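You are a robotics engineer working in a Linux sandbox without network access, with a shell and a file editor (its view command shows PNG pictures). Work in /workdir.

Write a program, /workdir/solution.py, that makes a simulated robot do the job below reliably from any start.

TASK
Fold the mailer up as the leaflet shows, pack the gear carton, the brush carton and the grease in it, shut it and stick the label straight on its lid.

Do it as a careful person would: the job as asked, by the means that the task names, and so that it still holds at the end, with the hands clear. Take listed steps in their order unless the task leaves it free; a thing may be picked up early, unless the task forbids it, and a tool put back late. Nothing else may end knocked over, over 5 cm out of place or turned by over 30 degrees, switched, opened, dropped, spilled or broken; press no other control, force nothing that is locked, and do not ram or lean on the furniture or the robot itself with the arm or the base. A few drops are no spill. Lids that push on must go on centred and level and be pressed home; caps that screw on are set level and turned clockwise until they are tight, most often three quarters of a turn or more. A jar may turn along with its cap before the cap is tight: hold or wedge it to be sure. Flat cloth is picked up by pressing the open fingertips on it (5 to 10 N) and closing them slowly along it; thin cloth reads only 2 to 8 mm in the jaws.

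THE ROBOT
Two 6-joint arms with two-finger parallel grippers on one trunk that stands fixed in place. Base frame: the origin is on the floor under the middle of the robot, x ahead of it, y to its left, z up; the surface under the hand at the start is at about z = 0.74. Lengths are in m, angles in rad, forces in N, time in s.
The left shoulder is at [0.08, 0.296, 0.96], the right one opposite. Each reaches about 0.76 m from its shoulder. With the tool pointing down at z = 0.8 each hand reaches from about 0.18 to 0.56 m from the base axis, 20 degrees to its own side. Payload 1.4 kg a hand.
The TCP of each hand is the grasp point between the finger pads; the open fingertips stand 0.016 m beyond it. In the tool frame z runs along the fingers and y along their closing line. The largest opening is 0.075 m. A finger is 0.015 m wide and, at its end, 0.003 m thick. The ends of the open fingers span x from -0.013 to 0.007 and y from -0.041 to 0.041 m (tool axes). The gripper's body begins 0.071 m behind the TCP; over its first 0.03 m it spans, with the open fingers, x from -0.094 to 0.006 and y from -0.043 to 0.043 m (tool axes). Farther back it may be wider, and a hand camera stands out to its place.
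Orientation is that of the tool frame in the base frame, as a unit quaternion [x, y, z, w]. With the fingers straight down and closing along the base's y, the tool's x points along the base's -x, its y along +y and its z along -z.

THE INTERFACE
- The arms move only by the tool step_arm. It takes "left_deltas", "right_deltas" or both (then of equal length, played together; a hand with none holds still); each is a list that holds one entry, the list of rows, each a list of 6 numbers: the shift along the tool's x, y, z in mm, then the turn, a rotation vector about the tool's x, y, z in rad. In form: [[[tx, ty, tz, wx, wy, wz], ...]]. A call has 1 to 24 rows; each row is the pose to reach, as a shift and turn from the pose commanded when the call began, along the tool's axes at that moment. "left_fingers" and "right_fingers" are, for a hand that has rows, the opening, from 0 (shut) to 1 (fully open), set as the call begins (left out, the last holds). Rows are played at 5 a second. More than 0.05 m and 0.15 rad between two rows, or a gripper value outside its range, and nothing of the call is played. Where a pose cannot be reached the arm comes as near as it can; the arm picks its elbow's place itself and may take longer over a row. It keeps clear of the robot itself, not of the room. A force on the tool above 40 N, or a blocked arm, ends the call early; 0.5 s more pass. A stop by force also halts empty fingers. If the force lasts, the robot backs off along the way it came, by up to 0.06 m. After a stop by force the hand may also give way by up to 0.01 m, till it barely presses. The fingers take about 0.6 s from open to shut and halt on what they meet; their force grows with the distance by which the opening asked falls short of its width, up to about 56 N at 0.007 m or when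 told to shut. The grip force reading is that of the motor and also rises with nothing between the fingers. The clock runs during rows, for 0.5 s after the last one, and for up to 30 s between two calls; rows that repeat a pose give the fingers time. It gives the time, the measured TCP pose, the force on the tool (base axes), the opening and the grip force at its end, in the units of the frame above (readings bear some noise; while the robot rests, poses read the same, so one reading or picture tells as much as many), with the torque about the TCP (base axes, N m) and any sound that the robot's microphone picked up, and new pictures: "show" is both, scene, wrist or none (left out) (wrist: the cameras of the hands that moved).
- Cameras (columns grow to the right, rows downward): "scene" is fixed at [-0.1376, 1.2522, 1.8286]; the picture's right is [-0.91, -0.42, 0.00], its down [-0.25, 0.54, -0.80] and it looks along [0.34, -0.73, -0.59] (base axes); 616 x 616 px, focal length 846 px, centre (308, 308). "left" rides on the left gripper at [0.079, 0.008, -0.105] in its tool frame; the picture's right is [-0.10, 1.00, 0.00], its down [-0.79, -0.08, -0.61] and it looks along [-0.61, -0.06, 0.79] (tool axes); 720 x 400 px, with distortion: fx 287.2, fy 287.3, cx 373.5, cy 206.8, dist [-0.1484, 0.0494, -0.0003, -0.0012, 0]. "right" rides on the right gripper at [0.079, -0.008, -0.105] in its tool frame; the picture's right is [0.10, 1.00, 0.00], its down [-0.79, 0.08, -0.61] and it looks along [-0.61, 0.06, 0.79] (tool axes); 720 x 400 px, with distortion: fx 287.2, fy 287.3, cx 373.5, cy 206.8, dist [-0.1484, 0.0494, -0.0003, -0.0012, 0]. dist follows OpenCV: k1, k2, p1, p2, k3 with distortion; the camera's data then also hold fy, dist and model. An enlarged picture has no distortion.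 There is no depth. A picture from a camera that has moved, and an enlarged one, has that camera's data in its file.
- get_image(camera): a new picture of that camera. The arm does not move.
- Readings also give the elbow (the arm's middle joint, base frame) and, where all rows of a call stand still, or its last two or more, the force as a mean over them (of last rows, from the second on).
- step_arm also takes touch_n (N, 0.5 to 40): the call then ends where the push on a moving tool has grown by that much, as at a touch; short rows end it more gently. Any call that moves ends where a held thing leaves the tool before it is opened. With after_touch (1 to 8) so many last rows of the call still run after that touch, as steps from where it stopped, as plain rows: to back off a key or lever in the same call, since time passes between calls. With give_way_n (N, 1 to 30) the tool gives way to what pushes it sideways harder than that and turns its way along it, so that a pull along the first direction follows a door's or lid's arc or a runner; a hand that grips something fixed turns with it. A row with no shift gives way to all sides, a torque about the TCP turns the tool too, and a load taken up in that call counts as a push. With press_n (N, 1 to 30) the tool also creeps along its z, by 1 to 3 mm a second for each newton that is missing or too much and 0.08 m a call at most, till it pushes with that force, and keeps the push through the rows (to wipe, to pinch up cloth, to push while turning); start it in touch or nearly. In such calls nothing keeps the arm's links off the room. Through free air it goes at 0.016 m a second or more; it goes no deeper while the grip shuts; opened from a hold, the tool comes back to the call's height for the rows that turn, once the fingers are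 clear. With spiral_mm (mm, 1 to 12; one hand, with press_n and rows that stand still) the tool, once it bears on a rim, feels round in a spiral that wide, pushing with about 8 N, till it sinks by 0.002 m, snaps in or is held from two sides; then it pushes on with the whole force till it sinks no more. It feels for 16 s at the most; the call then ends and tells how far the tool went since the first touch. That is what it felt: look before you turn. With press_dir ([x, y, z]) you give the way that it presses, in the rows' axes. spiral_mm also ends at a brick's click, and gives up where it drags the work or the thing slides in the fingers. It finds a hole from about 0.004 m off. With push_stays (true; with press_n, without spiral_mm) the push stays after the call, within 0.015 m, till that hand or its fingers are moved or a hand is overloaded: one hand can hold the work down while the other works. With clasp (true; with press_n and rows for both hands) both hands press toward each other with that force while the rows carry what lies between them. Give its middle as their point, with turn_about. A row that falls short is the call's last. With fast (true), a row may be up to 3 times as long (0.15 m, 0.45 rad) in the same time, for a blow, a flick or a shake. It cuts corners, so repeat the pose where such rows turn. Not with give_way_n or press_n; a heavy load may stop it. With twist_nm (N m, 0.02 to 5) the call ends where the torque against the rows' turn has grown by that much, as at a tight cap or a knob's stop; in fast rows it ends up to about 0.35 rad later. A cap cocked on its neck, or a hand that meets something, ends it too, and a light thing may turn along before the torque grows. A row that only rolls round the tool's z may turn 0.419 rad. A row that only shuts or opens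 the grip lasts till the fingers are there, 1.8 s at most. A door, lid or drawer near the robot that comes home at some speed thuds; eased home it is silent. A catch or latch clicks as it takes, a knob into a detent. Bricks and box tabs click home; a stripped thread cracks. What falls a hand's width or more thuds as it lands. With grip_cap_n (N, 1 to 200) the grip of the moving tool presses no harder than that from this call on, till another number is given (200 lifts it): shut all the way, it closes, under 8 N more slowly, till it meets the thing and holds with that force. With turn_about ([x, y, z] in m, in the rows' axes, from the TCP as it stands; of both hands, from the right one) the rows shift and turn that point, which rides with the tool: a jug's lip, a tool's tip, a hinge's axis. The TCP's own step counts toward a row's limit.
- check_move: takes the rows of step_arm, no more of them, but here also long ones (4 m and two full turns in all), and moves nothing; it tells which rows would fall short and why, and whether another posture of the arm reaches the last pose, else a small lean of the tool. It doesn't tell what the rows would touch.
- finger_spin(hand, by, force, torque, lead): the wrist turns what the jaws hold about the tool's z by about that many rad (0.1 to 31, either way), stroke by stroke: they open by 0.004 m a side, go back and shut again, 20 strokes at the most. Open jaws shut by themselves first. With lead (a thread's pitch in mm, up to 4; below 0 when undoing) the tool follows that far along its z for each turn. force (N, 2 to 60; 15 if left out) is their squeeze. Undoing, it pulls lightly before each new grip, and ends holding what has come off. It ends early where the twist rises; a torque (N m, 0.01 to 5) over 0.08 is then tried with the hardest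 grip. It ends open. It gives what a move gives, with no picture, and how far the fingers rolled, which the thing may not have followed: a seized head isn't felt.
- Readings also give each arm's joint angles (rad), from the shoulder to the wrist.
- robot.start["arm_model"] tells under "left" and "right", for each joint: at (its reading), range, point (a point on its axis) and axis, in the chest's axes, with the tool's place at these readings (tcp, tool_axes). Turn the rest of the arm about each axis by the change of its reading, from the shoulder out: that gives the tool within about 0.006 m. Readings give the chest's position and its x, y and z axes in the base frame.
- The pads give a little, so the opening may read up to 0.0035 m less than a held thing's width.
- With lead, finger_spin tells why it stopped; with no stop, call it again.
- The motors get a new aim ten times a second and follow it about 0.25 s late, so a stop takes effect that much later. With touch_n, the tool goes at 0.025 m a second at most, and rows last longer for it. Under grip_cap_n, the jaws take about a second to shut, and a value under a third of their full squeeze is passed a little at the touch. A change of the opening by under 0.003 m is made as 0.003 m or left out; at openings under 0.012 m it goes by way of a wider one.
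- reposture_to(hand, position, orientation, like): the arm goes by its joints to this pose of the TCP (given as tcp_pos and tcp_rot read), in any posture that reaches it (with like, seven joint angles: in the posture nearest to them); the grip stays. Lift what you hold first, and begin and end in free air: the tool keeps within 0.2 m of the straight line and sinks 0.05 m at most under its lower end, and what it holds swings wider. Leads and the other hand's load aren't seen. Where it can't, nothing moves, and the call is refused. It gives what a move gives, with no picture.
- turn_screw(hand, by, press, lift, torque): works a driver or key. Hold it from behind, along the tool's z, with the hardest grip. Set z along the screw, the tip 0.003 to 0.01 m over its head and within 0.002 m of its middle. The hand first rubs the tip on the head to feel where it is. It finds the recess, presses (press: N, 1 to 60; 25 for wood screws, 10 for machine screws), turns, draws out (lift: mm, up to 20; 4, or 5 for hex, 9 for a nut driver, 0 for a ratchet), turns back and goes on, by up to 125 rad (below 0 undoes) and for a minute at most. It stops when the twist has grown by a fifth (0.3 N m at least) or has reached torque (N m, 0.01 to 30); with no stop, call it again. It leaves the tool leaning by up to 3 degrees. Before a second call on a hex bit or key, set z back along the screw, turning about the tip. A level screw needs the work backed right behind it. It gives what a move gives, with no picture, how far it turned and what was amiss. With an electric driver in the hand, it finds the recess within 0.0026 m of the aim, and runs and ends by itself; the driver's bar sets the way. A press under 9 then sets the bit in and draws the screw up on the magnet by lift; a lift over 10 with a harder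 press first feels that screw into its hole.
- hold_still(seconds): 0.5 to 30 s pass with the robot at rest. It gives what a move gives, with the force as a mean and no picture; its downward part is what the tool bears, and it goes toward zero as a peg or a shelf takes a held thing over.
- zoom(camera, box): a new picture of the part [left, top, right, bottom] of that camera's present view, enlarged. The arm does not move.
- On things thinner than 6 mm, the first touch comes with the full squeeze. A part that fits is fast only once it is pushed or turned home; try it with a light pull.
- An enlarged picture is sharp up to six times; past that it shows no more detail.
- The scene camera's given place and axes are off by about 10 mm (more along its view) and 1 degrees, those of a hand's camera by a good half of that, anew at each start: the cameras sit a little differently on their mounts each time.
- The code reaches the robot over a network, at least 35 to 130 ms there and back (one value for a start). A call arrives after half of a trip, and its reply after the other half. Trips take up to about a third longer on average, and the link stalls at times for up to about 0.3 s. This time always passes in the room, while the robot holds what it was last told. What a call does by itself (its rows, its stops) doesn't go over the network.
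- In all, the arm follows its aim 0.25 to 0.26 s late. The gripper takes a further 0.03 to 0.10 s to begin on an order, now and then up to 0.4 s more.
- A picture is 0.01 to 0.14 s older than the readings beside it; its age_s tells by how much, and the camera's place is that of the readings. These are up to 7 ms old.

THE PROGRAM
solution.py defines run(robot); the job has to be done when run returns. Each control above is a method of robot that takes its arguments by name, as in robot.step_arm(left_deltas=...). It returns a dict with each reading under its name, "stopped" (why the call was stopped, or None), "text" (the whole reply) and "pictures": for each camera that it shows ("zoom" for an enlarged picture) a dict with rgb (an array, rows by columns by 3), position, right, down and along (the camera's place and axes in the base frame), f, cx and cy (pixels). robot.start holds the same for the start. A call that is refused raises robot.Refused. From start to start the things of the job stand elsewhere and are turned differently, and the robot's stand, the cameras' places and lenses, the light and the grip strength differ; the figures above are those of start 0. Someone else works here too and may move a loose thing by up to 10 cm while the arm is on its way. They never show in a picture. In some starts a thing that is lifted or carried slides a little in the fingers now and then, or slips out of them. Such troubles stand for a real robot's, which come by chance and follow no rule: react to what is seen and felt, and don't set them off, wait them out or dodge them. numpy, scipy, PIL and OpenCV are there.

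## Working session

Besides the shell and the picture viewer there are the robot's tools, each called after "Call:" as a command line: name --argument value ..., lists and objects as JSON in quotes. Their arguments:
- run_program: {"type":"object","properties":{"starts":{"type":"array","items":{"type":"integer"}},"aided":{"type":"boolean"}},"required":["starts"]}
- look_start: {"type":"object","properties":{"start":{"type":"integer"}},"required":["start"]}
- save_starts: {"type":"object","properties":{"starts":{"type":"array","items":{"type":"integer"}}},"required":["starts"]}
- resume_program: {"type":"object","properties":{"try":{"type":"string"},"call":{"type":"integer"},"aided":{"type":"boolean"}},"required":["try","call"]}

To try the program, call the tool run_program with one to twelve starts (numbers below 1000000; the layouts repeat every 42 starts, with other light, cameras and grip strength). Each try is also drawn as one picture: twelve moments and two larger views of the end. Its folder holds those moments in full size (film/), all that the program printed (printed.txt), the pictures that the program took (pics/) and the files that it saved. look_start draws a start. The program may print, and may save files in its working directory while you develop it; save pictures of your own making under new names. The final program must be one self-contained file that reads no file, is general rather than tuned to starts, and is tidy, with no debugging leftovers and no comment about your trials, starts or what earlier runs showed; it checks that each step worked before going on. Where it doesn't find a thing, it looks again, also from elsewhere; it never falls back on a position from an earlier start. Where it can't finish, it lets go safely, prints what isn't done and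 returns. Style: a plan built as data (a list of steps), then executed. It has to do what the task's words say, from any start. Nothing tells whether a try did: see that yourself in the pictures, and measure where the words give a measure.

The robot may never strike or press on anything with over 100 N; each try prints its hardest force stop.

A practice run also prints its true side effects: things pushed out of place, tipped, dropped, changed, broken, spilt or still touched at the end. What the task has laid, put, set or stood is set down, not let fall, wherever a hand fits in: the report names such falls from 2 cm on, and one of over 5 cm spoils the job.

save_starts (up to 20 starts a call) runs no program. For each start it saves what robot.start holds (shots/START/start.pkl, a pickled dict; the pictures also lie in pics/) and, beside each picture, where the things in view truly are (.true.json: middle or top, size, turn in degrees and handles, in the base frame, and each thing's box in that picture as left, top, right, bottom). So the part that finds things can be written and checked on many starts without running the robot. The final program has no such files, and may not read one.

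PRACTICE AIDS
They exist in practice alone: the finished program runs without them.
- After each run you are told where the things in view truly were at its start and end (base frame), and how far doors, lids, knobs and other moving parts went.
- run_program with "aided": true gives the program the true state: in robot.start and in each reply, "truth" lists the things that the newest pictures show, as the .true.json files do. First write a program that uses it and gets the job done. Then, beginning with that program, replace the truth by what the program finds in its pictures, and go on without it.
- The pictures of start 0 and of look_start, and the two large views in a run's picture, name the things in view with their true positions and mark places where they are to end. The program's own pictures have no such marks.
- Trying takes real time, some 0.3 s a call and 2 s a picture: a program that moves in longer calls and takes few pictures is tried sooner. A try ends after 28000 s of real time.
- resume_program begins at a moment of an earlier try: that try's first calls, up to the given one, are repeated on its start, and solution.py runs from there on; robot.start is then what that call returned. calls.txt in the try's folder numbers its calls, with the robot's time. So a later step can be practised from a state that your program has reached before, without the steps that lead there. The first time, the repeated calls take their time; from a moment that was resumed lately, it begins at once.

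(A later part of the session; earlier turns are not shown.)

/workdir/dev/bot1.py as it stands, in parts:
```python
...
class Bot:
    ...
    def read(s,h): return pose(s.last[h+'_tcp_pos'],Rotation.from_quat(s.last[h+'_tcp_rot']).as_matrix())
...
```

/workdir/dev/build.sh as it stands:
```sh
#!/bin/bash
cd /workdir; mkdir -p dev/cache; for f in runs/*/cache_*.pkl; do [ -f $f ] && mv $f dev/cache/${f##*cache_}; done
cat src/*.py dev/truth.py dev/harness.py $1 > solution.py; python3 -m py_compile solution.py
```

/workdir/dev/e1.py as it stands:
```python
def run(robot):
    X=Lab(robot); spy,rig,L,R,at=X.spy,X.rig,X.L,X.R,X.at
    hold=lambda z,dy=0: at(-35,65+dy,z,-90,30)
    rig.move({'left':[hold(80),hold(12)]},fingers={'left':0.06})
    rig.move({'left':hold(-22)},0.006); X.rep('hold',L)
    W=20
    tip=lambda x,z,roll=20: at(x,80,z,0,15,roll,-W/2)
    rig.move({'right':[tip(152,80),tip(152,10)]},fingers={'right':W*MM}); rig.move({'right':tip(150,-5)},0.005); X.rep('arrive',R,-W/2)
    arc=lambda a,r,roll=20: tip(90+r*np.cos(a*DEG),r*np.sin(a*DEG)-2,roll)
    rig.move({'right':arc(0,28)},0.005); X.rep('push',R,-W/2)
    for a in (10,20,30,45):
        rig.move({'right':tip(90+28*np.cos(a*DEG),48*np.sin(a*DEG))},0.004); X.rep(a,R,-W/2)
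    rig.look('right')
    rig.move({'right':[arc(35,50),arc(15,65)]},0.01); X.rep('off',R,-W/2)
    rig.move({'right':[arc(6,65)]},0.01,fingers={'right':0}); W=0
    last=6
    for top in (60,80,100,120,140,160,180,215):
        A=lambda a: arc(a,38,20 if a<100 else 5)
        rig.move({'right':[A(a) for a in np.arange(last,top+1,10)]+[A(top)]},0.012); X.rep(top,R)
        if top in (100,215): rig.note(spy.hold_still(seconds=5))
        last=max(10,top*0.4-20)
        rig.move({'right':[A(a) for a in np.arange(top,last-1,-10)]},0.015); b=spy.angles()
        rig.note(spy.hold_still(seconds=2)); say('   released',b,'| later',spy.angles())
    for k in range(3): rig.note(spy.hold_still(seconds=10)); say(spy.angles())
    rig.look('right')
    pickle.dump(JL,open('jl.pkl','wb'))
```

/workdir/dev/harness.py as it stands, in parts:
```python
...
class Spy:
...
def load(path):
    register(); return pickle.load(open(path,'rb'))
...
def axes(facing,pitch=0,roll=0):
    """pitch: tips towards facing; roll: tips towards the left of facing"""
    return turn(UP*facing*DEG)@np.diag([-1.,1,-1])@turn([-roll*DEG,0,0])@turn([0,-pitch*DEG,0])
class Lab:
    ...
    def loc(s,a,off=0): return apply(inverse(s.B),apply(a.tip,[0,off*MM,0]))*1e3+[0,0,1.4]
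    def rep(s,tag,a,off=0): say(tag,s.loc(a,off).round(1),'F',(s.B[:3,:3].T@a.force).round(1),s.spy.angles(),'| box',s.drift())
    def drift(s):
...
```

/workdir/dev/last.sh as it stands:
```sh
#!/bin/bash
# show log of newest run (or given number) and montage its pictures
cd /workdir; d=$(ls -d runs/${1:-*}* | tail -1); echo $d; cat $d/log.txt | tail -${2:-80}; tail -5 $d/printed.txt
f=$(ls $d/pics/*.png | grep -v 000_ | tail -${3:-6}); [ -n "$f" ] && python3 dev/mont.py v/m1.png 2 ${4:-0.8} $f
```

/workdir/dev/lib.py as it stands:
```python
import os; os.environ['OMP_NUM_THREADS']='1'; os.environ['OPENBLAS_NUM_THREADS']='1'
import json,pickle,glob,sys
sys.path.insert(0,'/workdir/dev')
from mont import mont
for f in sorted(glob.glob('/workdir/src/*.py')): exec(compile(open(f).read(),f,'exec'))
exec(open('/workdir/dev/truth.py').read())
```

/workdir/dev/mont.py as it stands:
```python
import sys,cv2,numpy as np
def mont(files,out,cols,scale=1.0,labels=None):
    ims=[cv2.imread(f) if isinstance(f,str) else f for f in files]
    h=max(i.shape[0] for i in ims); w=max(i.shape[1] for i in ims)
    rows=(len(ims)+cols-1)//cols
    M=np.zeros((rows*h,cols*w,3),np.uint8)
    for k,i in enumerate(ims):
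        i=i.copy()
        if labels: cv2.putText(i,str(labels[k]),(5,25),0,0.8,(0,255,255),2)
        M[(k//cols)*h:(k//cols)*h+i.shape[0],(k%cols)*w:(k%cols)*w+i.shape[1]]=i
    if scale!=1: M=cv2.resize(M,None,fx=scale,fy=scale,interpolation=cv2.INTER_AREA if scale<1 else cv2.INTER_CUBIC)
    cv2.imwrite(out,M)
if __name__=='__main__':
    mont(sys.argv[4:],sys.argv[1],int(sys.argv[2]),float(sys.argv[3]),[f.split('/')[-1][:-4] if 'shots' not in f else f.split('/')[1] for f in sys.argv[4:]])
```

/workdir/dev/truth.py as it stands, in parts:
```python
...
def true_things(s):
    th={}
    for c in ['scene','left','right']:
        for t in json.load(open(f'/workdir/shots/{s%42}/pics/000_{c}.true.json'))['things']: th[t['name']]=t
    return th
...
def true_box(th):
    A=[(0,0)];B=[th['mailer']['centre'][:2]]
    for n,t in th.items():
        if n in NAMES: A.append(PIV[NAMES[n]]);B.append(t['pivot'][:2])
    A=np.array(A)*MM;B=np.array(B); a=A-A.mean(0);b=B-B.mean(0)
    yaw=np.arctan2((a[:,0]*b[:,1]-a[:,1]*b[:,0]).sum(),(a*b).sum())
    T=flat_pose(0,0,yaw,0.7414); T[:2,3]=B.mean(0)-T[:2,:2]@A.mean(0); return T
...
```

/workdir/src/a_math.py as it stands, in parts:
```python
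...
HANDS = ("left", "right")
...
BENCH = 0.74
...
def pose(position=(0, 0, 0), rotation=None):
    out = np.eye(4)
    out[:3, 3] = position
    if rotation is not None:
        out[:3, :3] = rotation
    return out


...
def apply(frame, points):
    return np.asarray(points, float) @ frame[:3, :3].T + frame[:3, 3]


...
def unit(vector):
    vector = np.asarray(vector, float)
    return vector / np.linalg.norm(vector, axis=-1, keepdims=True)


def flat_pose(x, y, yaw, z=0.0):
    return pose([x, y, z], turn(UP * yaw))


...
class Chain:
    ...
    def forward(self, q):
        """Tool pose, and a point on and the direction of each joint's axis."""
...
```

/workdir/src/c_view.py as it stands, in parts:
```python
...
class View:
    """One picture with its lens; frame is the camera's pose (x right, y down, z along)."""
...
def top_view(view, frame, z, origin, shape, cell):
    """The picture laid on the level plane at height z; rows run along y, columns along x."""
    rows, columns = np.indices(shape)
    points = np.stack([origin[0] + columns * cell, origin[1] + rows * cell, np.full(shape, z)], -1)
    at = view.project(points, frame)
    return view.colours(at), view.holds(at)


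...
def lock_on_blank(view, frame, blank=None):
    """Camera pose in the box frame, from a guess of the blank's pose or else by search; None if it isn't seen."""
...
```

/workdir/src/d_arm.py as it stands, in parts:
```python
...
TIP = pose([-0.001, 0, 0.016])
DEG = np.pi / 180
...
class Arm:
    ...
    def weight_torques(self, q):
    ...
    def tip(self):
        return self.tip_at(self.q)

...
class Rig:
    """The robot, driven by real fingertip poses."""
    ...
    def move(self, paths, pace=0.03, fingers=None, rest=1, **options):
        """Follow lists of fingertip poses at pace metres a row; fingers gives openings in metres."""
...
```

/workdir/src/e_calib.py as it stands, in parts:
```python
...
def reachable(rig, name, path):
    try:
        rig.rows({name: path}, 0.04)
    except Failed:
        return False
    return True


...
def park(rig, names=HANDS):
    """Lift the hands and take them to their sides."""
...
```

```bash
cd /workdir && dev/last.sh
```

```text
runs/018_start41
hold [-35.7  66.6   4.5] F [-3.3 -6.5 10.8]  | box [ 1.3 -5.3 -0. ]
arrive [151.1  79.1   1.5] F [ 2.2 -4.4  3.6]  | box [ 1.2 -5.2 -0.1]
push [138.5  78.2   1.4] F [ 5.5 -2.5  4.6]  | box [ 1.2 -5.2 -0.1]
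10 [138.6  78.1   1.8] F [ 3.5 -0.1  0.8]  | box [ 1.2 -5.2 -0.1]
20 [138.5  78.2   5.9] F [ 3.5  0.4 -1.7] rbe=4.3 | box [ 1.2 -5.2 -0.1]
30 [137.4  78.1  12.8] F [ 4.4 -1.3 -1.6] rbe=12.0 | box [ 1.2 -5.2 -0.1]
45 [134.2  77.8  23. ] F [ 5.6  0.3 -1.1] rbe=24.0 | box [ 1.2 -5.2 -0.1]
off [152.2  78.6  13.3] F [-0.5  0.7  0.7] rbe=6.7 | box [ 1.2 -5.2 -0.1]
60 [110.5  79.5  28.1] F [ 1.2 -0.2 -1.4] rbe=5.4 | box [ 1.1 -5.1 -0.1]
   released rbe=4.1 | later rbe=4.1
80 [96.5 81.6 36.6] F [ 1.  -0.3 -0.9] rbe=5.4 | box [ 1.1 -5.1 -0.1]
   released rbe=5.4 | later rbe=5.5
100 [83.5 81.1 36.9] F [ 1.9 -1.6  0.1] rbe=5.5 | box [ 1.5 -5.  -0. ]
   released rbe=5.5 | later rbe=5.5
120 [71.5 80.  32.6] F [ 2.1 -1.1  0.5] rbe=5.5 | box [ 1.5 -4.9 -0. ]
   released rbe=5.5 | later rbe=5.5
140 [62.2 79.2 24.5] F [ 1.8 -1.4  0.6] rbe=5.5 | box [ 1.5 -4.9 -0.1]
   released rbe=5.5 | later rbe=5.5
160 [54.6 80.7 13.2] F [ 0.4 -0.4  0.6] rbe=5.5 | box [ 1.5 -4.9 -0.1]
   released rbe=5.5 | later rbe=5.5
180 [51.8 80.5  3.5] F [ 0.8 -1.2  1.3] rbe=5.5 | box [ 1.7 -4.8 -0. ]
   released rbe=5.5 | later rbe=5.5
215 [54.3 80.9  2.2] F [-1.7  1.4  9.9] rbe=5.5 | box [ 1.7 -4.8 -0. ]
   released rbe=5.5 | later rbe=5.6
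rbe=5.6
rbe=5.6
rbe=5.6
```

```bash
cd /workdir && cat > dev/t5.py <<'EOF'
exec(open('/workdir/dev/lib.py').read())
st=pickle.load(open('shots/41/start.pkl','rb')); A={h:Arm(h,st) for h in HANDS}
JL=pickle.load(open(glob.glob('runs/018*/jl.pkl')[0],'rb'))
for h in HANDS:
    D=[];T=[]
    for hh,qc,q,F,M in JL:
        if hh!=h: continue
        tool,pts,ax=A[h].chain.forward(q); J=np.vstack([np.cross(ax,tool[:3,3]-pts).T,ax.T])
        D.append(q-qc); T.append(J.T@np.r_[F,M])
    D=np.array(D);T=np.array(T)
    print(h)
    for j in range(6):
        p=np.polyfit(D[:,j],T[:,j],1); print(j,p,'res',np.std(T[:,j]-np.polyval(p,D[:,j])).round(3),'d range',(D[:,j].min()/DEG).round(2),(D[:,j].max()/DEG).round(2), 'free std deg',(D[-25:,j].std()/DEG).round(2))
EOF
python3 dev/t5.py
```

```text
left
0 [121.86   0.27] res 0.229 d range -0.43 -0.09 free std deg 0.03
1 [76.1   0.48] res 0.331 d range -3.28 -0.27 free std deg 0.06
2 [34.09 -0.36] res 0.327 d range -0.71 0.38 free std deg 0.08
3 [22.59 -0.35] res 0.208 d range -0.26 3.48 free std deg 0.09
4 [ 2.96 -0.13] res 0.088 d range -0.73 0.15 free std deg 0.11
5 [-3.04  0.11] res 0.046 d range -0.02 0.52 free std deg 0.06
right
0 [62.76 -0.13] res 0.245 d range -1.31 0.29 free std deg 0.17
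1 [77.34 -0.07] res 0.623 d range -2.44 0.68 free std deg 0.76
2 [68.77  0.05] res 0.541 d range -1.9 0.74 free std deg 0.59
3 [0.57 0.08] res 0.373 d range -0.49 4.17 free std deg 1.14
4 [10.38  0.  ] res 0.126 d range -0.8 3.52 free std deg 0.42
5 [10.46 -0.01] res 0.051 d range -1.21 0.41 free std deg 0.24
```

```bash
cd /workdir && cat >> dev/t5.py <<'EOF'
for d,t in list(zip(D,T))[:30]: print((d/DEG).round(2),(t).round(2),(t-d*[80,80,80,10,10,10]).round(2))
EOF
python3 dev/t5.py | tail -30
```

```text
[ 0.02  0.24 -0.05 -0.17 -0.16  0.32] [-0.1   0.11  0.32  0.13  0.04  0.03] [-0.13 -0.23  0.39  0.16  0.06 -0.02]
[-0.    0.25 -0.06 -0.17 -0.16  0.3 ] [ 0.07  0.02  0.2   0.11 -0.15  0.08] [ 0.07 -0.33  0.28  0.14 -0.12  0.03]
[ 0.01  0.27 -0.08 -0.17 -0.16  0.31] [-0.13  0.11  0.16 -0.06  0.07  0.02] [-0.14 -0.27  0.27 -0.03  0.1  -0.03]
[ 0.14 -0.65  0.5  -0.18  0.21  0.13] [-0.17 -0.35  0.18  0.23  0.01 -0.02] [-0.36  0.56 -0.53  0.26 -0.03 -0.05]
[-0.08 -1.11  0.16  1.    0.01 -0.1 ] [ 0.03 -0.52  1.07  0.95 -0.11 -0.05] [ 0.14  1.03  0.85  0.78 -0.11 -0.03]
[-1.26 -1.27  0.33  3.21  2.47 -0.98] [-1.58 -1.    0.69  0.9   0.44 -0.21] [ 0.18  0.78  0.23  0.34  0.01 -0.04]
[-1.31  0.04  0.7   1.54  2.45 -1.03] [-1.3  -0.    0.43  0.35  0.4  -0.15] [ 0.53 -0.06 -0.55  0.08 -0.02  0.03]
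[-1.19  0.67  0.42  1.59  3.04 -1.15] [-1.39  0.88  0.78  0.27  0.6  -0.2 ] [ 0.26 -0.06  0.19 -0.    0.07 -0.  ]
[-1.23  0.6   0.74  1.31  3.16 -1.21] [-1.37  1.19  1.49  0.71  0.57 -0.25] [ 0.35  0.35  0.45  0.48  0.02 -0.04]
[-1.21  0.54  0.63  1.82  3.52 -1.15] [-2.19  0.82  1.04  0.51  0.93 -0.29] [-0.5   0.07  0.16  0.19  0.31 -0.09]
[ 0.24  0.13  0.11 -0.06  0.32  0.27] [ 0.03 -0.41 -0.44 -0.18 -0.02  0.03] [-0.3  -0.58 -0.6  -0.17 -0.07 -0.01]
[ 0.17 -0.25 -0.2   0.05  0.16  0.41] [-0.14 -0.34 -0.3  -0.13  0.03  0.02] [-0.37  0.01 -0.03 -0.13  0.01 -0.05]
[-0.28  0.39  0.08 -0.18 -0.43 -0.24] [-0.39  0.69  0.58  0.19  0.18 -0.09] [ 0.    0.14  0.46  0.22  0.25 -0.05]
[ 0.06 -0.4   0.1   0.15  0.16  0.28] [ 0.44 -0.25  0.24  0.28 -0.2   0.09] [ 0.35  0.31  0.11  0.25 -0.23  0.04]
[ 0.06 -0.4   0.06  0.18  0.16  0.28] [0.09 0.05 0.31 0.19 0.01 0.03] [ 0.01  0.6   0.22  0.16 -0.02 -0.02]
[-0.23  0.04 -0.22 -0.03 -0.45 -0.12] [-0.29  0.48  0.47  0.17  0.1  -0.07] [ 0.03  0.43  0.77  0.18  0.18 -0.05]
[ 0.24 -0.44  0.12 -0.07  0.29  0.34] [ 0.01 -0.07 -0.17 -0.09  0.02  0.05] [-0.33  0.54 -0.34 -0.08 -0.03 -0.01]
[ 0.23 -0.35 -0.02  0.09  0.24  0.32] [ 0.14 -0.4  -0.16  0.02 -0.1   0.03] [-0.18  0.1  -0.13  0.01 -0.14 -0.03]
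[-0.18 -0.09 -0.16  0.06 -0.27 -0.14] [-0.29  0.39  0.84  0.61  0.09 -0.11] [-0.04  0.52  1.06  0.6   0.13 -0.09]
[-0.2  -0.11 -0.14  0.   -0.37 -0.15] [-0.57  0.32  0.81  0.6   0.18 -0.14] [-0.3   0.47  1.    0.6   0.24 -0.11]
[ 0.22 -0.53  0.29 -0.25  0.33  0.32] [ 0.24 -0.5  -0.3  -0.05 -0.13  0.02] [-0.07  0.24 -0.71 -0.01 -0.19 -0.04]
[ 0.21 -0.54  0.33 -0.28  0.32  0.31] [-0.44 -0.58 -0.47 -0.19  0.17 -0.01] [-0.74  0.17 -0.94 -0.14  0.11 -0.07]
[-0.18 -0.25  0.08  0.12 -0.35 -0.12] [-0.49  0.13  0.59  0.5   0.14 -0.09] [-0.24  0.48  0.49  0.48  0.2  -0.07]
[ 0.19 -0.54  0.38 -0.49  0.25  0.33] [ 0.02 -0.24 -0.04  0.08 -0.05  0.01] [-0.25  0.51 -0.57  0.16 -0.09 -0.04]
[ 0.17 -0.46  0.28 -0.34  0.22  0.41] [-0.34 -0.61 -0.64 -0.28  0.07  0.04] [-0.57  0.04 -1.03 -0.22  0.03 -0.03]
[-0.17 -0.6   0.67 -0.2  -0.31 -0.24] [-0.31  0.11  0.59  0.51  0.08 -0.08] [-0.06  0.96 -0.35  0.54  0.14 -0.04]
[ 0.1  -0.06 -0.04  0.08  0.07  0.09] [ 0.25 -0.26 -0.42 -0.23 -0.05  0.05] [ 0.1  -0.18 -0.37 -0.25 -0.07  0.03]
[ 0.09 -0.06 -0.03  0.08  0.07  0.08] [ 0.21 -0.11 -0.23 -0.14 -0.04  0.06] [ 0.08 -0.02 -0.19 -0.15 -0.05  0.05]
[-0.15 -0.3   0.07  0.02 -0.27 -0.34] [-0.03 -0.16  0.05  0.13 -0.03 -0.04] [ 0.18  0.26 -0.05  0.13  0.02  0.02]
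[-0.03  0.63 -0.25  0.18  0.04 -0.1 ] [-0.09 -0.29 -0.71 -0.43  0.05  0.04] [-0.05 -1.17 -0.36 -0.46  0.04  0.05]
```

```bash
cd /workdir && python3 - <<'EOF'
s=open('dev/e1.py').read()
s=s.replace("""    for a in (10,20,30,45):
        rig.move({'right':tip(90+28*np.cos(a*DEG),48*np.sin(a*DEG))},0.004); X.rep(a,R,-W/2)""","""    for a in (15,30,45,60,70):
        rig.move({'right':tip(90+49*np.cos(a*DEG)-20*np.cos(a*DEG*0.8),49*np.sin(a*DEG)-6*np.sin(a*DEG)+3)},0.004); X.rep(a,R,-W/2)""")
s=s.replace("[arc(35,50),arc(15,65)]","[arc(50,55),arc(15,65)]").replace("arc(6,65)","arc(12,65)").replace("last=6","last=12").replace("(60,80,100","(80,100")
s=s.replace("last=max(10,top*0.4-20)","last=max(10,top*0.45-25)")
open('dev/e1.py','w').write(s)
EOF
cat >> dev/harness.py <<'EOF'
def felt(a):
    tool,pts,ax=a.chain.forward(a.q); J=np.cross(ax,apply(tool,TIP[:3,3])-pts); w=1/np.array([0.3,0.7,0.5,0.06,0.06,0.06])
    return np.linalg.lstsq(J*w[:,None],(a.q-a.q_command)*[80,80,80,10,10,10]*w,rcond=None)[0]
EOF
sed -i 's/(s.B\[:3,:3\].T@a.force).round(1)/(s.B[:3,:3].T@felt(a)).round(1)/' dev/harness.py
dev/build.sh dev/e1.py && python3 dev/dry.py 41
```

```text
dry ok: calls 27 pics 2 t 73
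```

Call:
run_program --starts '[41]' --aided true

```text
start 41: the program ran to its end; ended at 139 s after 41 calls; force stops 0; side effects: sp box is still touched; sp box back is still touched; picture: runs/019_start41/film.png
truly, at the start (base frame, m): mailer middle [0.397, 0.023, 0.741], turned -95.0 degrees; gear carton middle [0.446, 0.314, 0.75], turned -104.0 degrees; mailer inside top [0.401, 0.022, 0.743], turned -95.0 degrees; brush carton middle [0.348, 0.311, 0.749], turned 49.0 degrees; grease middle [0.66, 0.24, 0.75], turned -56.0 degrees; label middle [0.436, -0.42, 0.815], turned -50.0 degrees; mailer left front ear middle [0.323, 0.144, 0.741], turned to -0.0 degrees (shut 90.0, open 0.0); mailer left inner wall middle [0.412, 0.209, 0.741], turned to 0.0 degrees (shut 90.0, open 0.0); mailer left wall top middle [0.41, 0.177, 0.741], turned to 0.0 degrees (shut 90.0, open 0.0); mailer left outer wall middle [0.407, 0.145, 0.741], turned to -0.0 degrees (shut 90.0, open 0.0); label feeder middle [0.469, -0.393, 0.777], turned -50.0 degrees; mailer left back ear middle [0.49, 0.13, 0.741], turned to 0.0 degrees (shut 90.0, open 0.0); mailer front wall middle [0.312, 0.03, 0.741], turned to 0.0 degrees (shut 90.0, open 0.0); mailer back wall middle [0.483, 0.016, 0.741], turned to -0.0 degrees (shut 90.0, open 0.0); mailer left lid wing middle [0.575, 0.112, 0.741], turned to 0.0 degrees (shut 90.0, open 0.0); mailer right inner wall middle [0.382, -0.163, 0.741], turned to 0.0 degrees (shut 90.0, open 0.0)
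truly, at the end (base frame, m): mailer middle [0.398, 0.022, 0.741], turned -95.0 degrees; gear carton middle [0.446, 0.314, 0.75], turned -104.0 degrees; mailer inside top [0.402, 0.022, 0.743], turned -95.0 degrees; brush carton middle [0.348, 0.311, 0.749], turned 49.0 degrees; grease middle [0.66, 0.24, 0.75], turned -56.0 degrees; label middle [0.436, -0.42, 0.815], turned -50.0 degrees; mailer right back ear middle [0.475, -0.069, 0.766], turned to 103.2 degrees (shut 90.0, open 0.0); mailer back wall middle [0.483, 0.015, 0.741], turned to -0.0 degrees (shut 90.0, open 0.0); mailer left back ear middle [0.491, 0.13, 0.742], turned to 0.1 degrees (shut 90.0, open 0.0); mailer right outer wall middle [0.388, -0.1, 0.742], turned to 0.0 degrees (shut 90.0, open 0.0); mailer right wall top middle [0.385, -0.132, 0.742], turned to -0.0 degrees (shut 90.0, open 0.0); mailer left outer wall middle [0.408, 0.144, 0.742], turned to 0.0 degrees (shut 90.0, open 0.0); mailer right lid wing middle [0.559, -0.095, 0.742], turned to 0.1 degrees (shut 90.0, open 0.0); mailer lid middle [0.567, 0.008, 0.741], turned to 0.0 degrees (shut 90.0, open 0.0); mailer left lid wing middle [0.576, 0.111, 0.742], turned to 0.1 degrees (shut 90.0, open 0.0); mailer right inner wall middle [0.383, -0.164, 0.742], turned to -0.0 degrees (shut 90.0, open 0.0)
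truly, parts that move: mailer left front ear turns from 90 (shut) to 0 (open) degrees: -0 at the start, -0 to -0 on the way, 0 at the end; mailer left inner wall turns from 90 (shut) to 0 (open) degrees: 0 at the start, 0 to 0 on the way, -0 at the end; mailer left wall top turns from 90 (shut) to 0 (open) degrees: 0 at the start, 0 to 0 on the way, -0 at the end; mailer left outer wall turns from 90 (shut) to 0 (open) degrees: -0 at the start, -0 to -0 on the way, 0 at the end; mailer left back ear turns from 90 (shut) to 0 (open) degrees: 0 at the start, 0 to 0.1 on the way, 0.1 at the end; mailer front wall turns from 90 (shut) to 0 (open) degrees: 0 at the start, 0 to 0 on the way, -0 at the end; mailer back wall turns from 90 (shut) to 0 (open) degrees: -0 at the start, -0 to -0 on the way, -0 at the end; mailer left lid wing turns from 90 (shut) to 0 (open) degrees: 0 at the start, 0 to 0.1 on the way, 0.1 at the end
```

```bash
cd /workdir && dev/last.sh
```

```text
runs/019_start41
hold [-35.3  66.9   4.5] F [-3.1 -2.   8.2]  | box [ 1.3 -5.3 -0. ]
arrive [150.8  79.9   1.5] F [ 1.2 -0.9  2.9]  | box [ 1.2 -5.2 -0.1]
push [138.5  78.7   1.4] F [ 4.9 -1.3  5.7]  | box [ 1.2 -5.2 -0.1]
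15 [138.5  78.9   3.8] F [ 2.8  0.6 -0.9] rbe=2.2 | box [ 1.2 -5.2 -0.1]
30 [137.3  78.8  13.6] F [ 3.4  0.3 -0.4] rbe=13.0 | box [ 1.2 -5.2 -0.1]
45 [134.1  78.7  22.5] F [ 3.9  0.3 -0.4] rbe=23.4 | box [ 1.2 -5.2 -0.1]
60 [128.5  78.6  32.5] F [ 4.7 -0.1  1.2] rbe=36.5 | box [ 1.2 -5.2 -0.1]
70 [124.3  78.5  37.2] F [ 5.4 -0.6  2.6] rbe=43.0 | box [ 1.2 -5.2 -0.1]
off [151.5  81.4  18. ] F [ 0.2 -0.2  0.7] rbe=18.2 | box [ 1.1 -5.1 -0.1]
80 [129.   78.7  29. ] F [ 6.1 -0.8  3.6] rbe=38.3 | box [ 1.1 -5.1 -0.1]
   released rbe=15.7 | later rbe=15.6
100 [87.9 79.2 36.5] F [ 0.7 -0.1  0.6] rbe=95.1 | box [ 1.1 -5.  -0.1]
   released rbe=54.4 | later rbe=54.4
120 [76.6 79.2 32.3] F [0.7 0.  0.3] rbe=115.3 | box [ 1.1 -5.  -0.1]
   released rbe=60.8 | later rbe=60.8
140 [65.5 79.9 24.8] F [ 0.8 -0.2  1.1] rbe=139.0 | box [ 1.5 -4.9 -0. ]
   released rbe=73.2 | later rbe=73.2
160 [57.7 79.1 14.7] F [ 0.7 -0.3  1.2] rbe=160.8 | box [ 1.5 -4.9 -0. ]
   released rbe=85.5 | later rbe=85.5
180 [55.1 80.4  8. ] F [ 1.1 -0.9  3.9] rbe=172.0 | box [ 1.5 -4.8 -0.1]
   released rbe=95.1 | later rbe=95.1
215 [55.9 81.6  7. ] F [ 2.7 -3.4 12.7] rbe=172.0 | box [ 1.5 -4.8 -0.1]
   released rbe=103.2 | later rbe=103.2
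rbe=103.2
rbe=103.2
rbe=103.2
```

```bash
cd /workdir && cat > dev/e2.py <<'EOF'

def run(robot):
    spy=Spy(robot); rig=Rig(spy); park(rig); rnd=np.random.default_rng(1); out=[]
    for k in range(40):
        paths={}
        for h in HANDS:
            a=rig.arms[h]
            for _ in range(200):
                if k%4==0: T=pose(rnd.uniform([0.3,0.16,0.86],[0.5,0.3,0.9])*[1,a.side,1],axes(rnd.uniform(-60,60),rnd.uniform(0,45),rnd.uniform(-20,20)))
                else: T=pose(a.aim[:3,3]+unit(rnd.normal(size=3))*rnd.choice([0.003,0.008,0.02]),a.aim[:3,:3])
                if reachable(rig,h,[T]): break
            paths[h]=T
        before={h:(a.q.copy(),a.q_command.copy()) for h,a in rig.arms.items()}
        rig.move(paths,0.03 if k%4==0 else 0.005,rest=k%2+1)
        for h,a in rig.arms.items(): out.append((h,k,*before[h],a.q.copy(),a.q_command.copy(),a.weight_torques(a.q)))
    pickle.dump(out,open('fr.pkl','wb'))
EOF
dev/build.sh dev/e2.py && python3 dev/dry.py 41
```

```text
dry ok: calls 41 pics 0 t 74
```

Call:
run_program --starts '[41,10]' --aided true

```text
start 41: the program ran to its end; ended at 80 s after 41 calls; force stops 0; side effects: none; picture: runs/020_start41/film.png
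truly, at the start (base frame, m): mailer middle [0.397, 0.023, 0.741], turned -95.0 degrees; gear carton middle [0.446, 0.314, 0.75], turned -104.0 degrees; mailer inside top [0.401, 0.022, 0.743], turned -95.0 degrees; brush carton middle [0.348, 0.311, 0.749], turned 49.0 degrees; grease middle [0.66, 0.24, 0.75], turned -56.0 degrees; label middle [0.436, -0.42, 0.815], turned -50.0 degrees; mailer left front ear middle [0.323, 0.144, 0.741], turned to -0.0 degrees (shut 90.0, open 0.0); mailer left inner wall middle [0.412, 0.209, 0.741], turned to 0.0 degrees (shut 90.0, open 0.0); mailer left wall top middle [0.41, 0.177, 0.741], turned to 0.0 degrees (shut 90.0, open 0.0); mailer left outer wall middle [0.407, 0.145, 0.741], turned to -0.0 degrees (shut 90.0, open 0.0); label feeder middle [0.469, -0.393, 0.777], turned -50.0 degrees; mailer left back ear middle [0.49, 0.13, 0.741], turned to 0.0 degrees (shut 90.0, open 0.0); mailer front wall middle [0.312, 0.03, 0.741], turned to 0.0 degrees (shut 90.0, open 0.0); mailer back wall middle [0.483, 0.016, 0.741], turned to -0.0 degrees (shut 90.0, open 0.0); mailer left lid wing middle [0.575, 0.112, 0.741], turned to 0.0 degrees (shut 90.0, open 0.0); mailer right inner wall middle [0.382, -0.163, 0.741], turned to 0.0 degrees (shut 90.0, open 0.0)
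truly, at the end (base frame, m): mailer middle [0.397, 0.023, 0.741], turned -95.0 degrees; gear carton middle [0.446, 0.314, 0.75], turned -104.0 degrees; mailer inside top [0.401, 0.022, 0.743], turned -95.0 degrees; brush carton middle [0.348, 0.311, 0.749], turned 49.0 degrees; grease middle [0.66, 0.24, 0.75], turned -56.0 degrees; label middle [0.436, -0.42, 0.815], turned -50.0 degrees; mailer left front ear middle [0.323, 0.144, 0.741], turned to -0.0 degrees (shut 90.0, open 0.0); mailer left wall top middle [0.41, 0.177, 0.741], turned to 0.0 degrees (shut 90.0, open 0.0); mailer left outer wall middle [0.407, 0.145, 0.741], turned to -0.0 degrees (shut 90.0, open 0.0); mailer left inner wall middle [0.412, 0.209, 0.741], turned to 0.0 degrees (shut 90.0, open 0.0); mailer right inner wall middle [0.382, -0.163, 0.741], turned to 0.0 degrees (shut 90.0, open 0.0); mailer right wall top middle [0.385, -0.132, 0.741], turned to 0.0 degrees (shut 90.0, open 0.0); mailer front wall middle [0.312, 0.03, 0.741], turned to 0.0 degrees (shut 90.0, open 0.0); mailer right outer wall middle [0.387, -0.099, 0.741], turned to -0.0 degrees (shut 90.0, open 0.0); label feeder middle [0.469, -0.393, 0.777], turned -50.0 degrees; mailer left back ear middle [0.49, 0.13, 0.741], turned to 0.0 degrees (shut 90.0, open 0.0)
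truly, parts that move: mailer left front ear turns from 90 (shut) to 0 (open) degrees: -0 at the start, -0 to -0 on the way, -0 at the end; mailer left inner wall turns from 90 (shut) to 0 (open) degrees: 0 at the start, 0 to 0 on the way, 0 at the end; mailer left wall top turns from 90 (shut) to 0 (open) degrees: 0 at the start, 0 to 0 on the way, 0 at the end; mailer left outer wall turns from 90 (shut) to 0 (open) degrees: -0 at the start, -0 to -0 on the way, -0 at the end; mailer left back ear turns from 90 (shut) to 0 (open) degrees: 0 at the start, 0 to 0 on the way, 0 at the end; mailer front wall turns from 90 (shut) to 0 (open) degrees: 0 at the start, 0 to 0 on the way, 0 at the end; mailer back wall turns from 90 (shut) to 0 (open) degrees: -0 at the start, -0 to -0 on the way, -0 at the end; mailer left lid wing turns from 90 (shut) to 0 (open) degrees: 0 at the start, 0 to 0 on the way, 0 at the end

start 10: the program ran to its end; ended at 78 s after 41 calls; force stops 0; side effects: none; picture: runs/020_start10/film.png
truly, at the start (base frame, m): mailer middle [0.421, 0.023, 0.741], turned -83.0 degrees; gear carton middle [0.543, 0.34, 0.75], turned 31.0 degrees; mailer inside top [0.425, 0.023, 0.743], turned -83.0 degrees; brush carton middle [0.395, 0.428, 0.749], turned 164.0 degrees; grease middle [0.582, 0.444, 0.75], turned -130.0 degrees; label middle [0.605, -0.299, 0.815], turned -108.0 degrees; mailer front wall middle [0.337, 0.012, 0.741], turned to 0.0 degrees (shut 90.0, open 0.0); mailer right front ear middle [0.352, -0.102, 0.741], turned to -0.0 degrees (shut 90.0, open 0.0); mailer left front ear middle [0.323, 0.126, 0.741], turned to -0.0 degrees (shut 90.0, open 0.0); mailer right outer wall middle [0.437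, -0.099, 0.741], turned to -0.0 degrees (shut 90.0, open 0.0); mailer right wall top middle [0.441, -0.131, 0.741], turned to 0.0 degrees (shut 90.0, open 0.0); mailer right inner wall middle [0.445, -0.162, 0.741], turned to 0.0 degrees (shut 90.0, open 0.0); mailer left outer wall middle [0.406, 0.144, 0.741], turned to -0.0 degrees (shut 90.0, open 0.0); mailer left wall top middle [0.401, 0.176, 0.741], turned to 0.0 degrees (shut 90.0, open 0.0); mailer back wall middle [0.506, 0.034, 0.741], turned to -0.0 degrees (shut 90.0, open 0.0); mailer right back ear middle [0.519, -0.081, 0.741], turned to 0.0 degrees (shut 90.0, open 0.0)
truly, at the end (base frame, m): mailer middle [0.421, 0.023, 0.741], turned -83.0 degrees; gear carton middle [0.543, 0.34, 0.75], turned 31.0 degrees; mailer inside top [0.425, 0.023, 0.743], turned -83.0 degrees; brush carton middle [0.395, 0.428, 0.749], turned 164.0 degrees; grease middle [0.582, 0.444, 0.75], turned -130.0 degrees; label middle [0.605, -0.299, 0.815], turned -108.0 degrees; mailer left front ear middle [0.323, 0.126, 0.741], turned to -0.0 degrees (shut 90.0, open 0.0); mailer left wall top middle [0.401, 0.176, 0.741], turned to 0.0 degrees (shut 90.0, open 0.0); mailer left inner wall middle [0.397, 0.208, 0.741], turned to 0.0 degrees (shut 90.0, open 0.0); mailer left outer wall middle [0.406, 0.144, 0.741], turned to -0.0 degrees (shut 90.0, open 0.0); mailer right inner wall middle [0.445, -0.162, 0.741], turned to 0.0 degrees (shut 90.0, open 0.0); mailer right wall top middle [0.441, -0.131, 0.741], turned to 0.0 degrees (shut 90.0, open 0.0); mailer right front ear middle [0.352, -0.102, 0.741], turned to -0.0 degrees (shut 90.0, open 0.0); mailer front wall middle [0.337, 0.012, 0.741], turned to 0.0 degrees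 (shut 90.0, open 0.0); mailer left back ear middle [0.49, 0.147, 0.741], turned to 0.0 degrees (shut 90.0, open 0.0); mailer right outer wall middle [0.437, -0.099, 0.741], turned to -0.0 degrees (shut 90.0, open 0.0)
truly, parts that move: mailer front wall turns from 90 (shut) to 0 (open) degrees: 0 at the start, 0 to 0 on the way, 0 at the end; mailer right front ear turns from 90 (shut) to 0 (open) degrees: -0 at the start, -0 to -0 on the way, -0 at the end; mailer left front ear turns from 90 (shut) to 0 (open) degrees: -0 at the start, -0 to -0 on the way, -0 at the end; mailer right outer wall turns from 90 (shut) to 0 (open) degrees: -0 at the start, -0 to -0 on the way, -0 at the end; mailer right wall top turns from 90 (shut) to 0 (open) degrees: 0 at the start, 0 to 0 on the way, 0 at the end; mailer right inner wall turns from 90 (shut) to 0 (open) degrees: 0 at the start, 0 to 0 on the way, 0 at the end; mailer left outer wall turns from 90 (shut) to 0 (open) degrees: -0 at the start, -0 to -0 on the way, -0 at the end; mailer left wall top turns from 90 (shut) to 0 (open) degrees: 0 at the start, 0 to 0 on the way, 0 at the end
```

```bash
cd /workdir && cat > dev/t6.py <<'EOF'
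exec(open('/workdir/dev/lib.py').read())
for s in (41,10):
    out=pickle.load(open(f'runs/020_start{s}/fr.pkl','rb'))
    img=np.full((600,1500,3),255,np.uint8)
    for hi,h in enumerate(HANDS):
        D=[o for o in out if o[0]==h]
        q0,c0,q1,c1,tq=[np.array([o[i] for o in D]) for i in (2,3,4,5,6)]; ks=np.array([o[1] for o in D])
        for j in range(6):
            u=(c1-q0)[:,j]/DEG; lag=(c1-q1)[:,j]/DEG
            x0,y0=j*250+125,hi*300+150
            cv2.line(img,(x0-120,y0),(x0+120,y0),(200,200,200));cv2.line(img,(x0,y0-140),(x0,y0+140),(200,200,200))
            for g in(-.5,.5): cv2.line(img,(x0-120,int(y0-g*130)),(x0+120,int(y0-g*130)),(230,230,230))
            for a,b,k in zip(u,lag,ks): cv2.circle(img,(int(x0+np.clip(a,-4,4)*28),int(y0-b*130)),3,(255,0,0) if k%2 else (0,0,255),-1)
    cv2.imwrite(f'v/f{s}.png',img)
mont(['v/f41.png','v/f10.png'],'v/m1.png',1,0.9)
EOF
python3 dev/t6.py
```

```text
(no output)
```

View /workdir/v/m1.png

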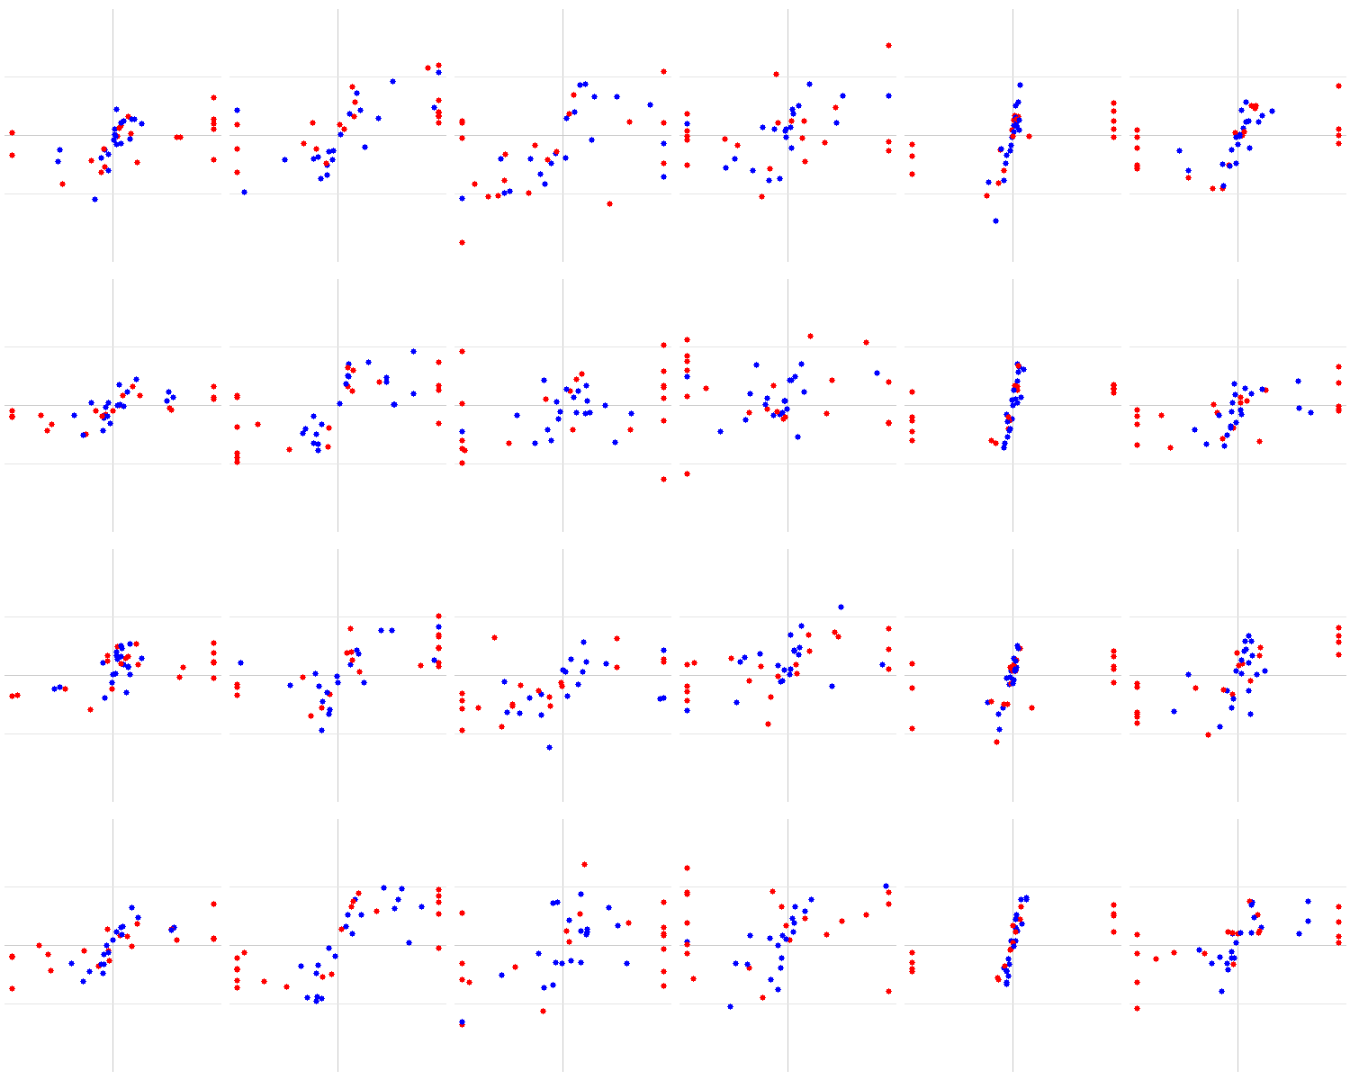

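```bash
cd /workdir && cat > dev/t6.py <<'EOF'
exec(open('/workdir/dev/lib.py').read())
for s in (41,10):
    out=pickle.load(open(f'runs/020_start{s}/fr.pkl','rb')); st=pickle.load(open(f'shots/{s}/start.pkl','rb'))
    for hi,h in enumerate(HANDS):
        A=Arm(h,st); D=[o for o in out if o[0]==h]
        q0,c0,q1,c1,tq=[np.array([o[i] for o in D]) for i in (2,3,4,5,6)]; ks=np.array([o[1] for o in D])
        rows=[];rhs=[];Js=[]
        for a,b,c,t in zip(q0,q1,c1,tq):
            tool,pts,ax=A.chain.forward(c); Jw=np.vstack([np.cross(ax,np.array([0.3,0.1*A.side,0.95])-pts).T,ax.T]); Js.append(np.cross(ax,apply(tool,TIP[:3,3])-pts).T)
            rows.append(np.hstack([np.linalg.inv(Jw),np.diag(np.clip((c-a)/(0.5*DEG),-1,1)),np.diag(t)[:,1:4]])); rhs.append(b-c)
        M=np.vstack(rows); y=np.concatenate(rhs)
        for name,cols in (('none',[]),('off',range(6)),('fric',range(6,12)),('off+fric',range(12)),('all',range(15))):
            cols=list(cols); x=np.linalg.lstsq(M[:,cols],y,rcond=None)[0] if cols else np.zeros(0); r=(y-M[:,cols]@x).reshape(-1,6)
            e=np.array([J@v for J,v in zip(Js,r)])
            print(s,h,name,(r.std(0)/DEG).round(2),'tip rms',(np.sqrt((e**2).mean(0))*1e3).round(1), (x*1e3).round(1) if name=='all' else '')
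EOF
python3 dev/t6.py
```

```text
41 left none [0.18 0.27 0.33 0.25 0.24 0.22] tip rms [1.2 0.7 1.2] 
41 left off [0.17 0.28 0.33 0.24 0.22 0.22] tip rms [1.1 0.7 1.2] 
41 left fric [0.13 0.17 0.26 0.23 0.15 0.13] tip rms [0.8 0.7 0.8] 
41 left off+fric [0.12 0.17 0.26 0.22 0.14 0.13] tip rms [0.7 0.7 0.8] 
41 left all [0.12 0.15 0.25 0.21 0.15 0.13] tip rms [0.7 0.7 0.7] [-0.8 -0.2 -1.2  1.5  5.3  0.1 -2.6 -3.8 -3.7 -2.2 -4.4 -3.6 -0.5 -0.1 -3.5]
41 right none [0.11 0.26 0.25 0.24 0.21 0.17] tip rms [0.7 0.8 1.3] 
41 right off [0.12 0.25 0.24 0.23 0.21 0.16] tip rms [0.7 0.7 1.3] 
41 right fric [0.07 0.15 0.23 0.24 0.13 0.13] tip rms [0.6 0.6 0.8] 
41 right off+fric [0.07 0.14 0.22 0.23 0.13 0.13] tip rms [0.6 0.5 0.7] 
41 right all [0.07 0.14 0.22 0.23 0.13 0.13] tip rms [0.6 0.5 0.7] [ 0.1  0.3 -0.5  0.3  0.3 -1.3 -1.8 -3.9 -1.6 -0.5 -4.3 -2.  -0.1  0.1 -0.9]
10 left none [0.15 0.23 0.22 0.21 0.2  0.24] tip rms [0.8 0.8 1.1] 
10 left off [0.14 0.23 0.22 0.21 0.2  0.24] tip rms [0.8 0.7 1.1] 
10 left fric [0.11 0.15 0.16 0.16 0.15 0.16] tip rms [0.6 0.6 0.8] 
10 left off+fric [0.11 0.14 0.16 0.16 0.15 0.17] tip rms [0.6 0.6 0.8] 
10 left all [0.11 0.15 0.15 0.15 0.15 0.17] tip rms [0.6 0.6 0.8] [ 0.4  0.  -0.2  0.2 -1.5  0.8 -2.1 -3.3 -3.  -2.7 -3.6 -3.7 -0.1  0.2  0.5]
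10 right none [0.16 0.31 0.31 0.28 0.22 0.21] tip rms [1.  0.8 1.5] 
10 right off [0.16 0.31 0.31 0.27 0.23 0.2 ] tip rms [1.1 0.8 1.4] 
10 right fric [0.09 0.13 0.26 0.26 0.1  0.13] tip rms [0.7 0.6 0.8] 
10 right off+fric [0.09 0.13 0.24 0.24 0.1  0.12] tip rms [0.9 0.6 0.8] 
10 right all [0.09 0.12 0.21 0.21 0.12 0.12] tip rms [0.9 0.6 0.8] [ 1.7  0.4  0.7  2.4 -8.4  1.4 -2.6 -5.1 -4.6 -1.5 -5.9 -3.  -0.1  1.2  7.5]
```

```bash
cd /workdir && cat > dev/t7.py <<'EOF'
exec(open('/workdir/dev/lib.py').read())
ims=[]
cell=0.004
for s in range(42):
    st=pickle.load(open(f'shots/{s}/start.pkl','rb')); th=true_things(s); B=true_box(th)
    acc=np.zeros((270,200,3),np.float32); have=np.zeros((270,200),bool)
    for c in ('left','right','scene'):
        v=View(st['pictures'][c]); f=lock_on_blank(v,v.frame); fr=B@f[0] if f else v.frame
        rgb,seen=top_view(v,fr,BENCH,(0.08,-0.54),(270,200),cell)
        dark=(rgb.max(-1)<90)&(np.ptp(rgb,axis=-1)<20)
        use=seen&~have&(~dark if c!='scene' else True); acc[use]=rgb[use]; have|=use
    im=np.ascontiguousarray(acc[...,::-1].astype(np.uint8))
    P=lambda p:(int((p[0]-0.08)/cell),int((p[1]+0.54)/cell))
    for n in ('gear carton','brush carton','grease','label feeder'):
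        if n in th:
            t=th[n]; T=flat_pose(*t['centre'][:2],t['yaw']*DEG); c=apply(T,np.array([[1,1,0],[1,-1,0],[-1,-1,0],[-1,1,0]])*np.array(t['size'])/2)
            cv2.polylines(im,[np.array([P(p) for p in c])],True,(255,0,255),1)
    cv2.drawMarker(im,P((0.38,0)),(0,0,255),0,8)
    ims.append(np.ascontiguousarray(im.transpose(1,0,2)[::-1,::-1]))
mont(ims,'v/m1.png',6,1,list(range(42)))
EOF
python3 dev/t7.py
```

```text
(no output)
```

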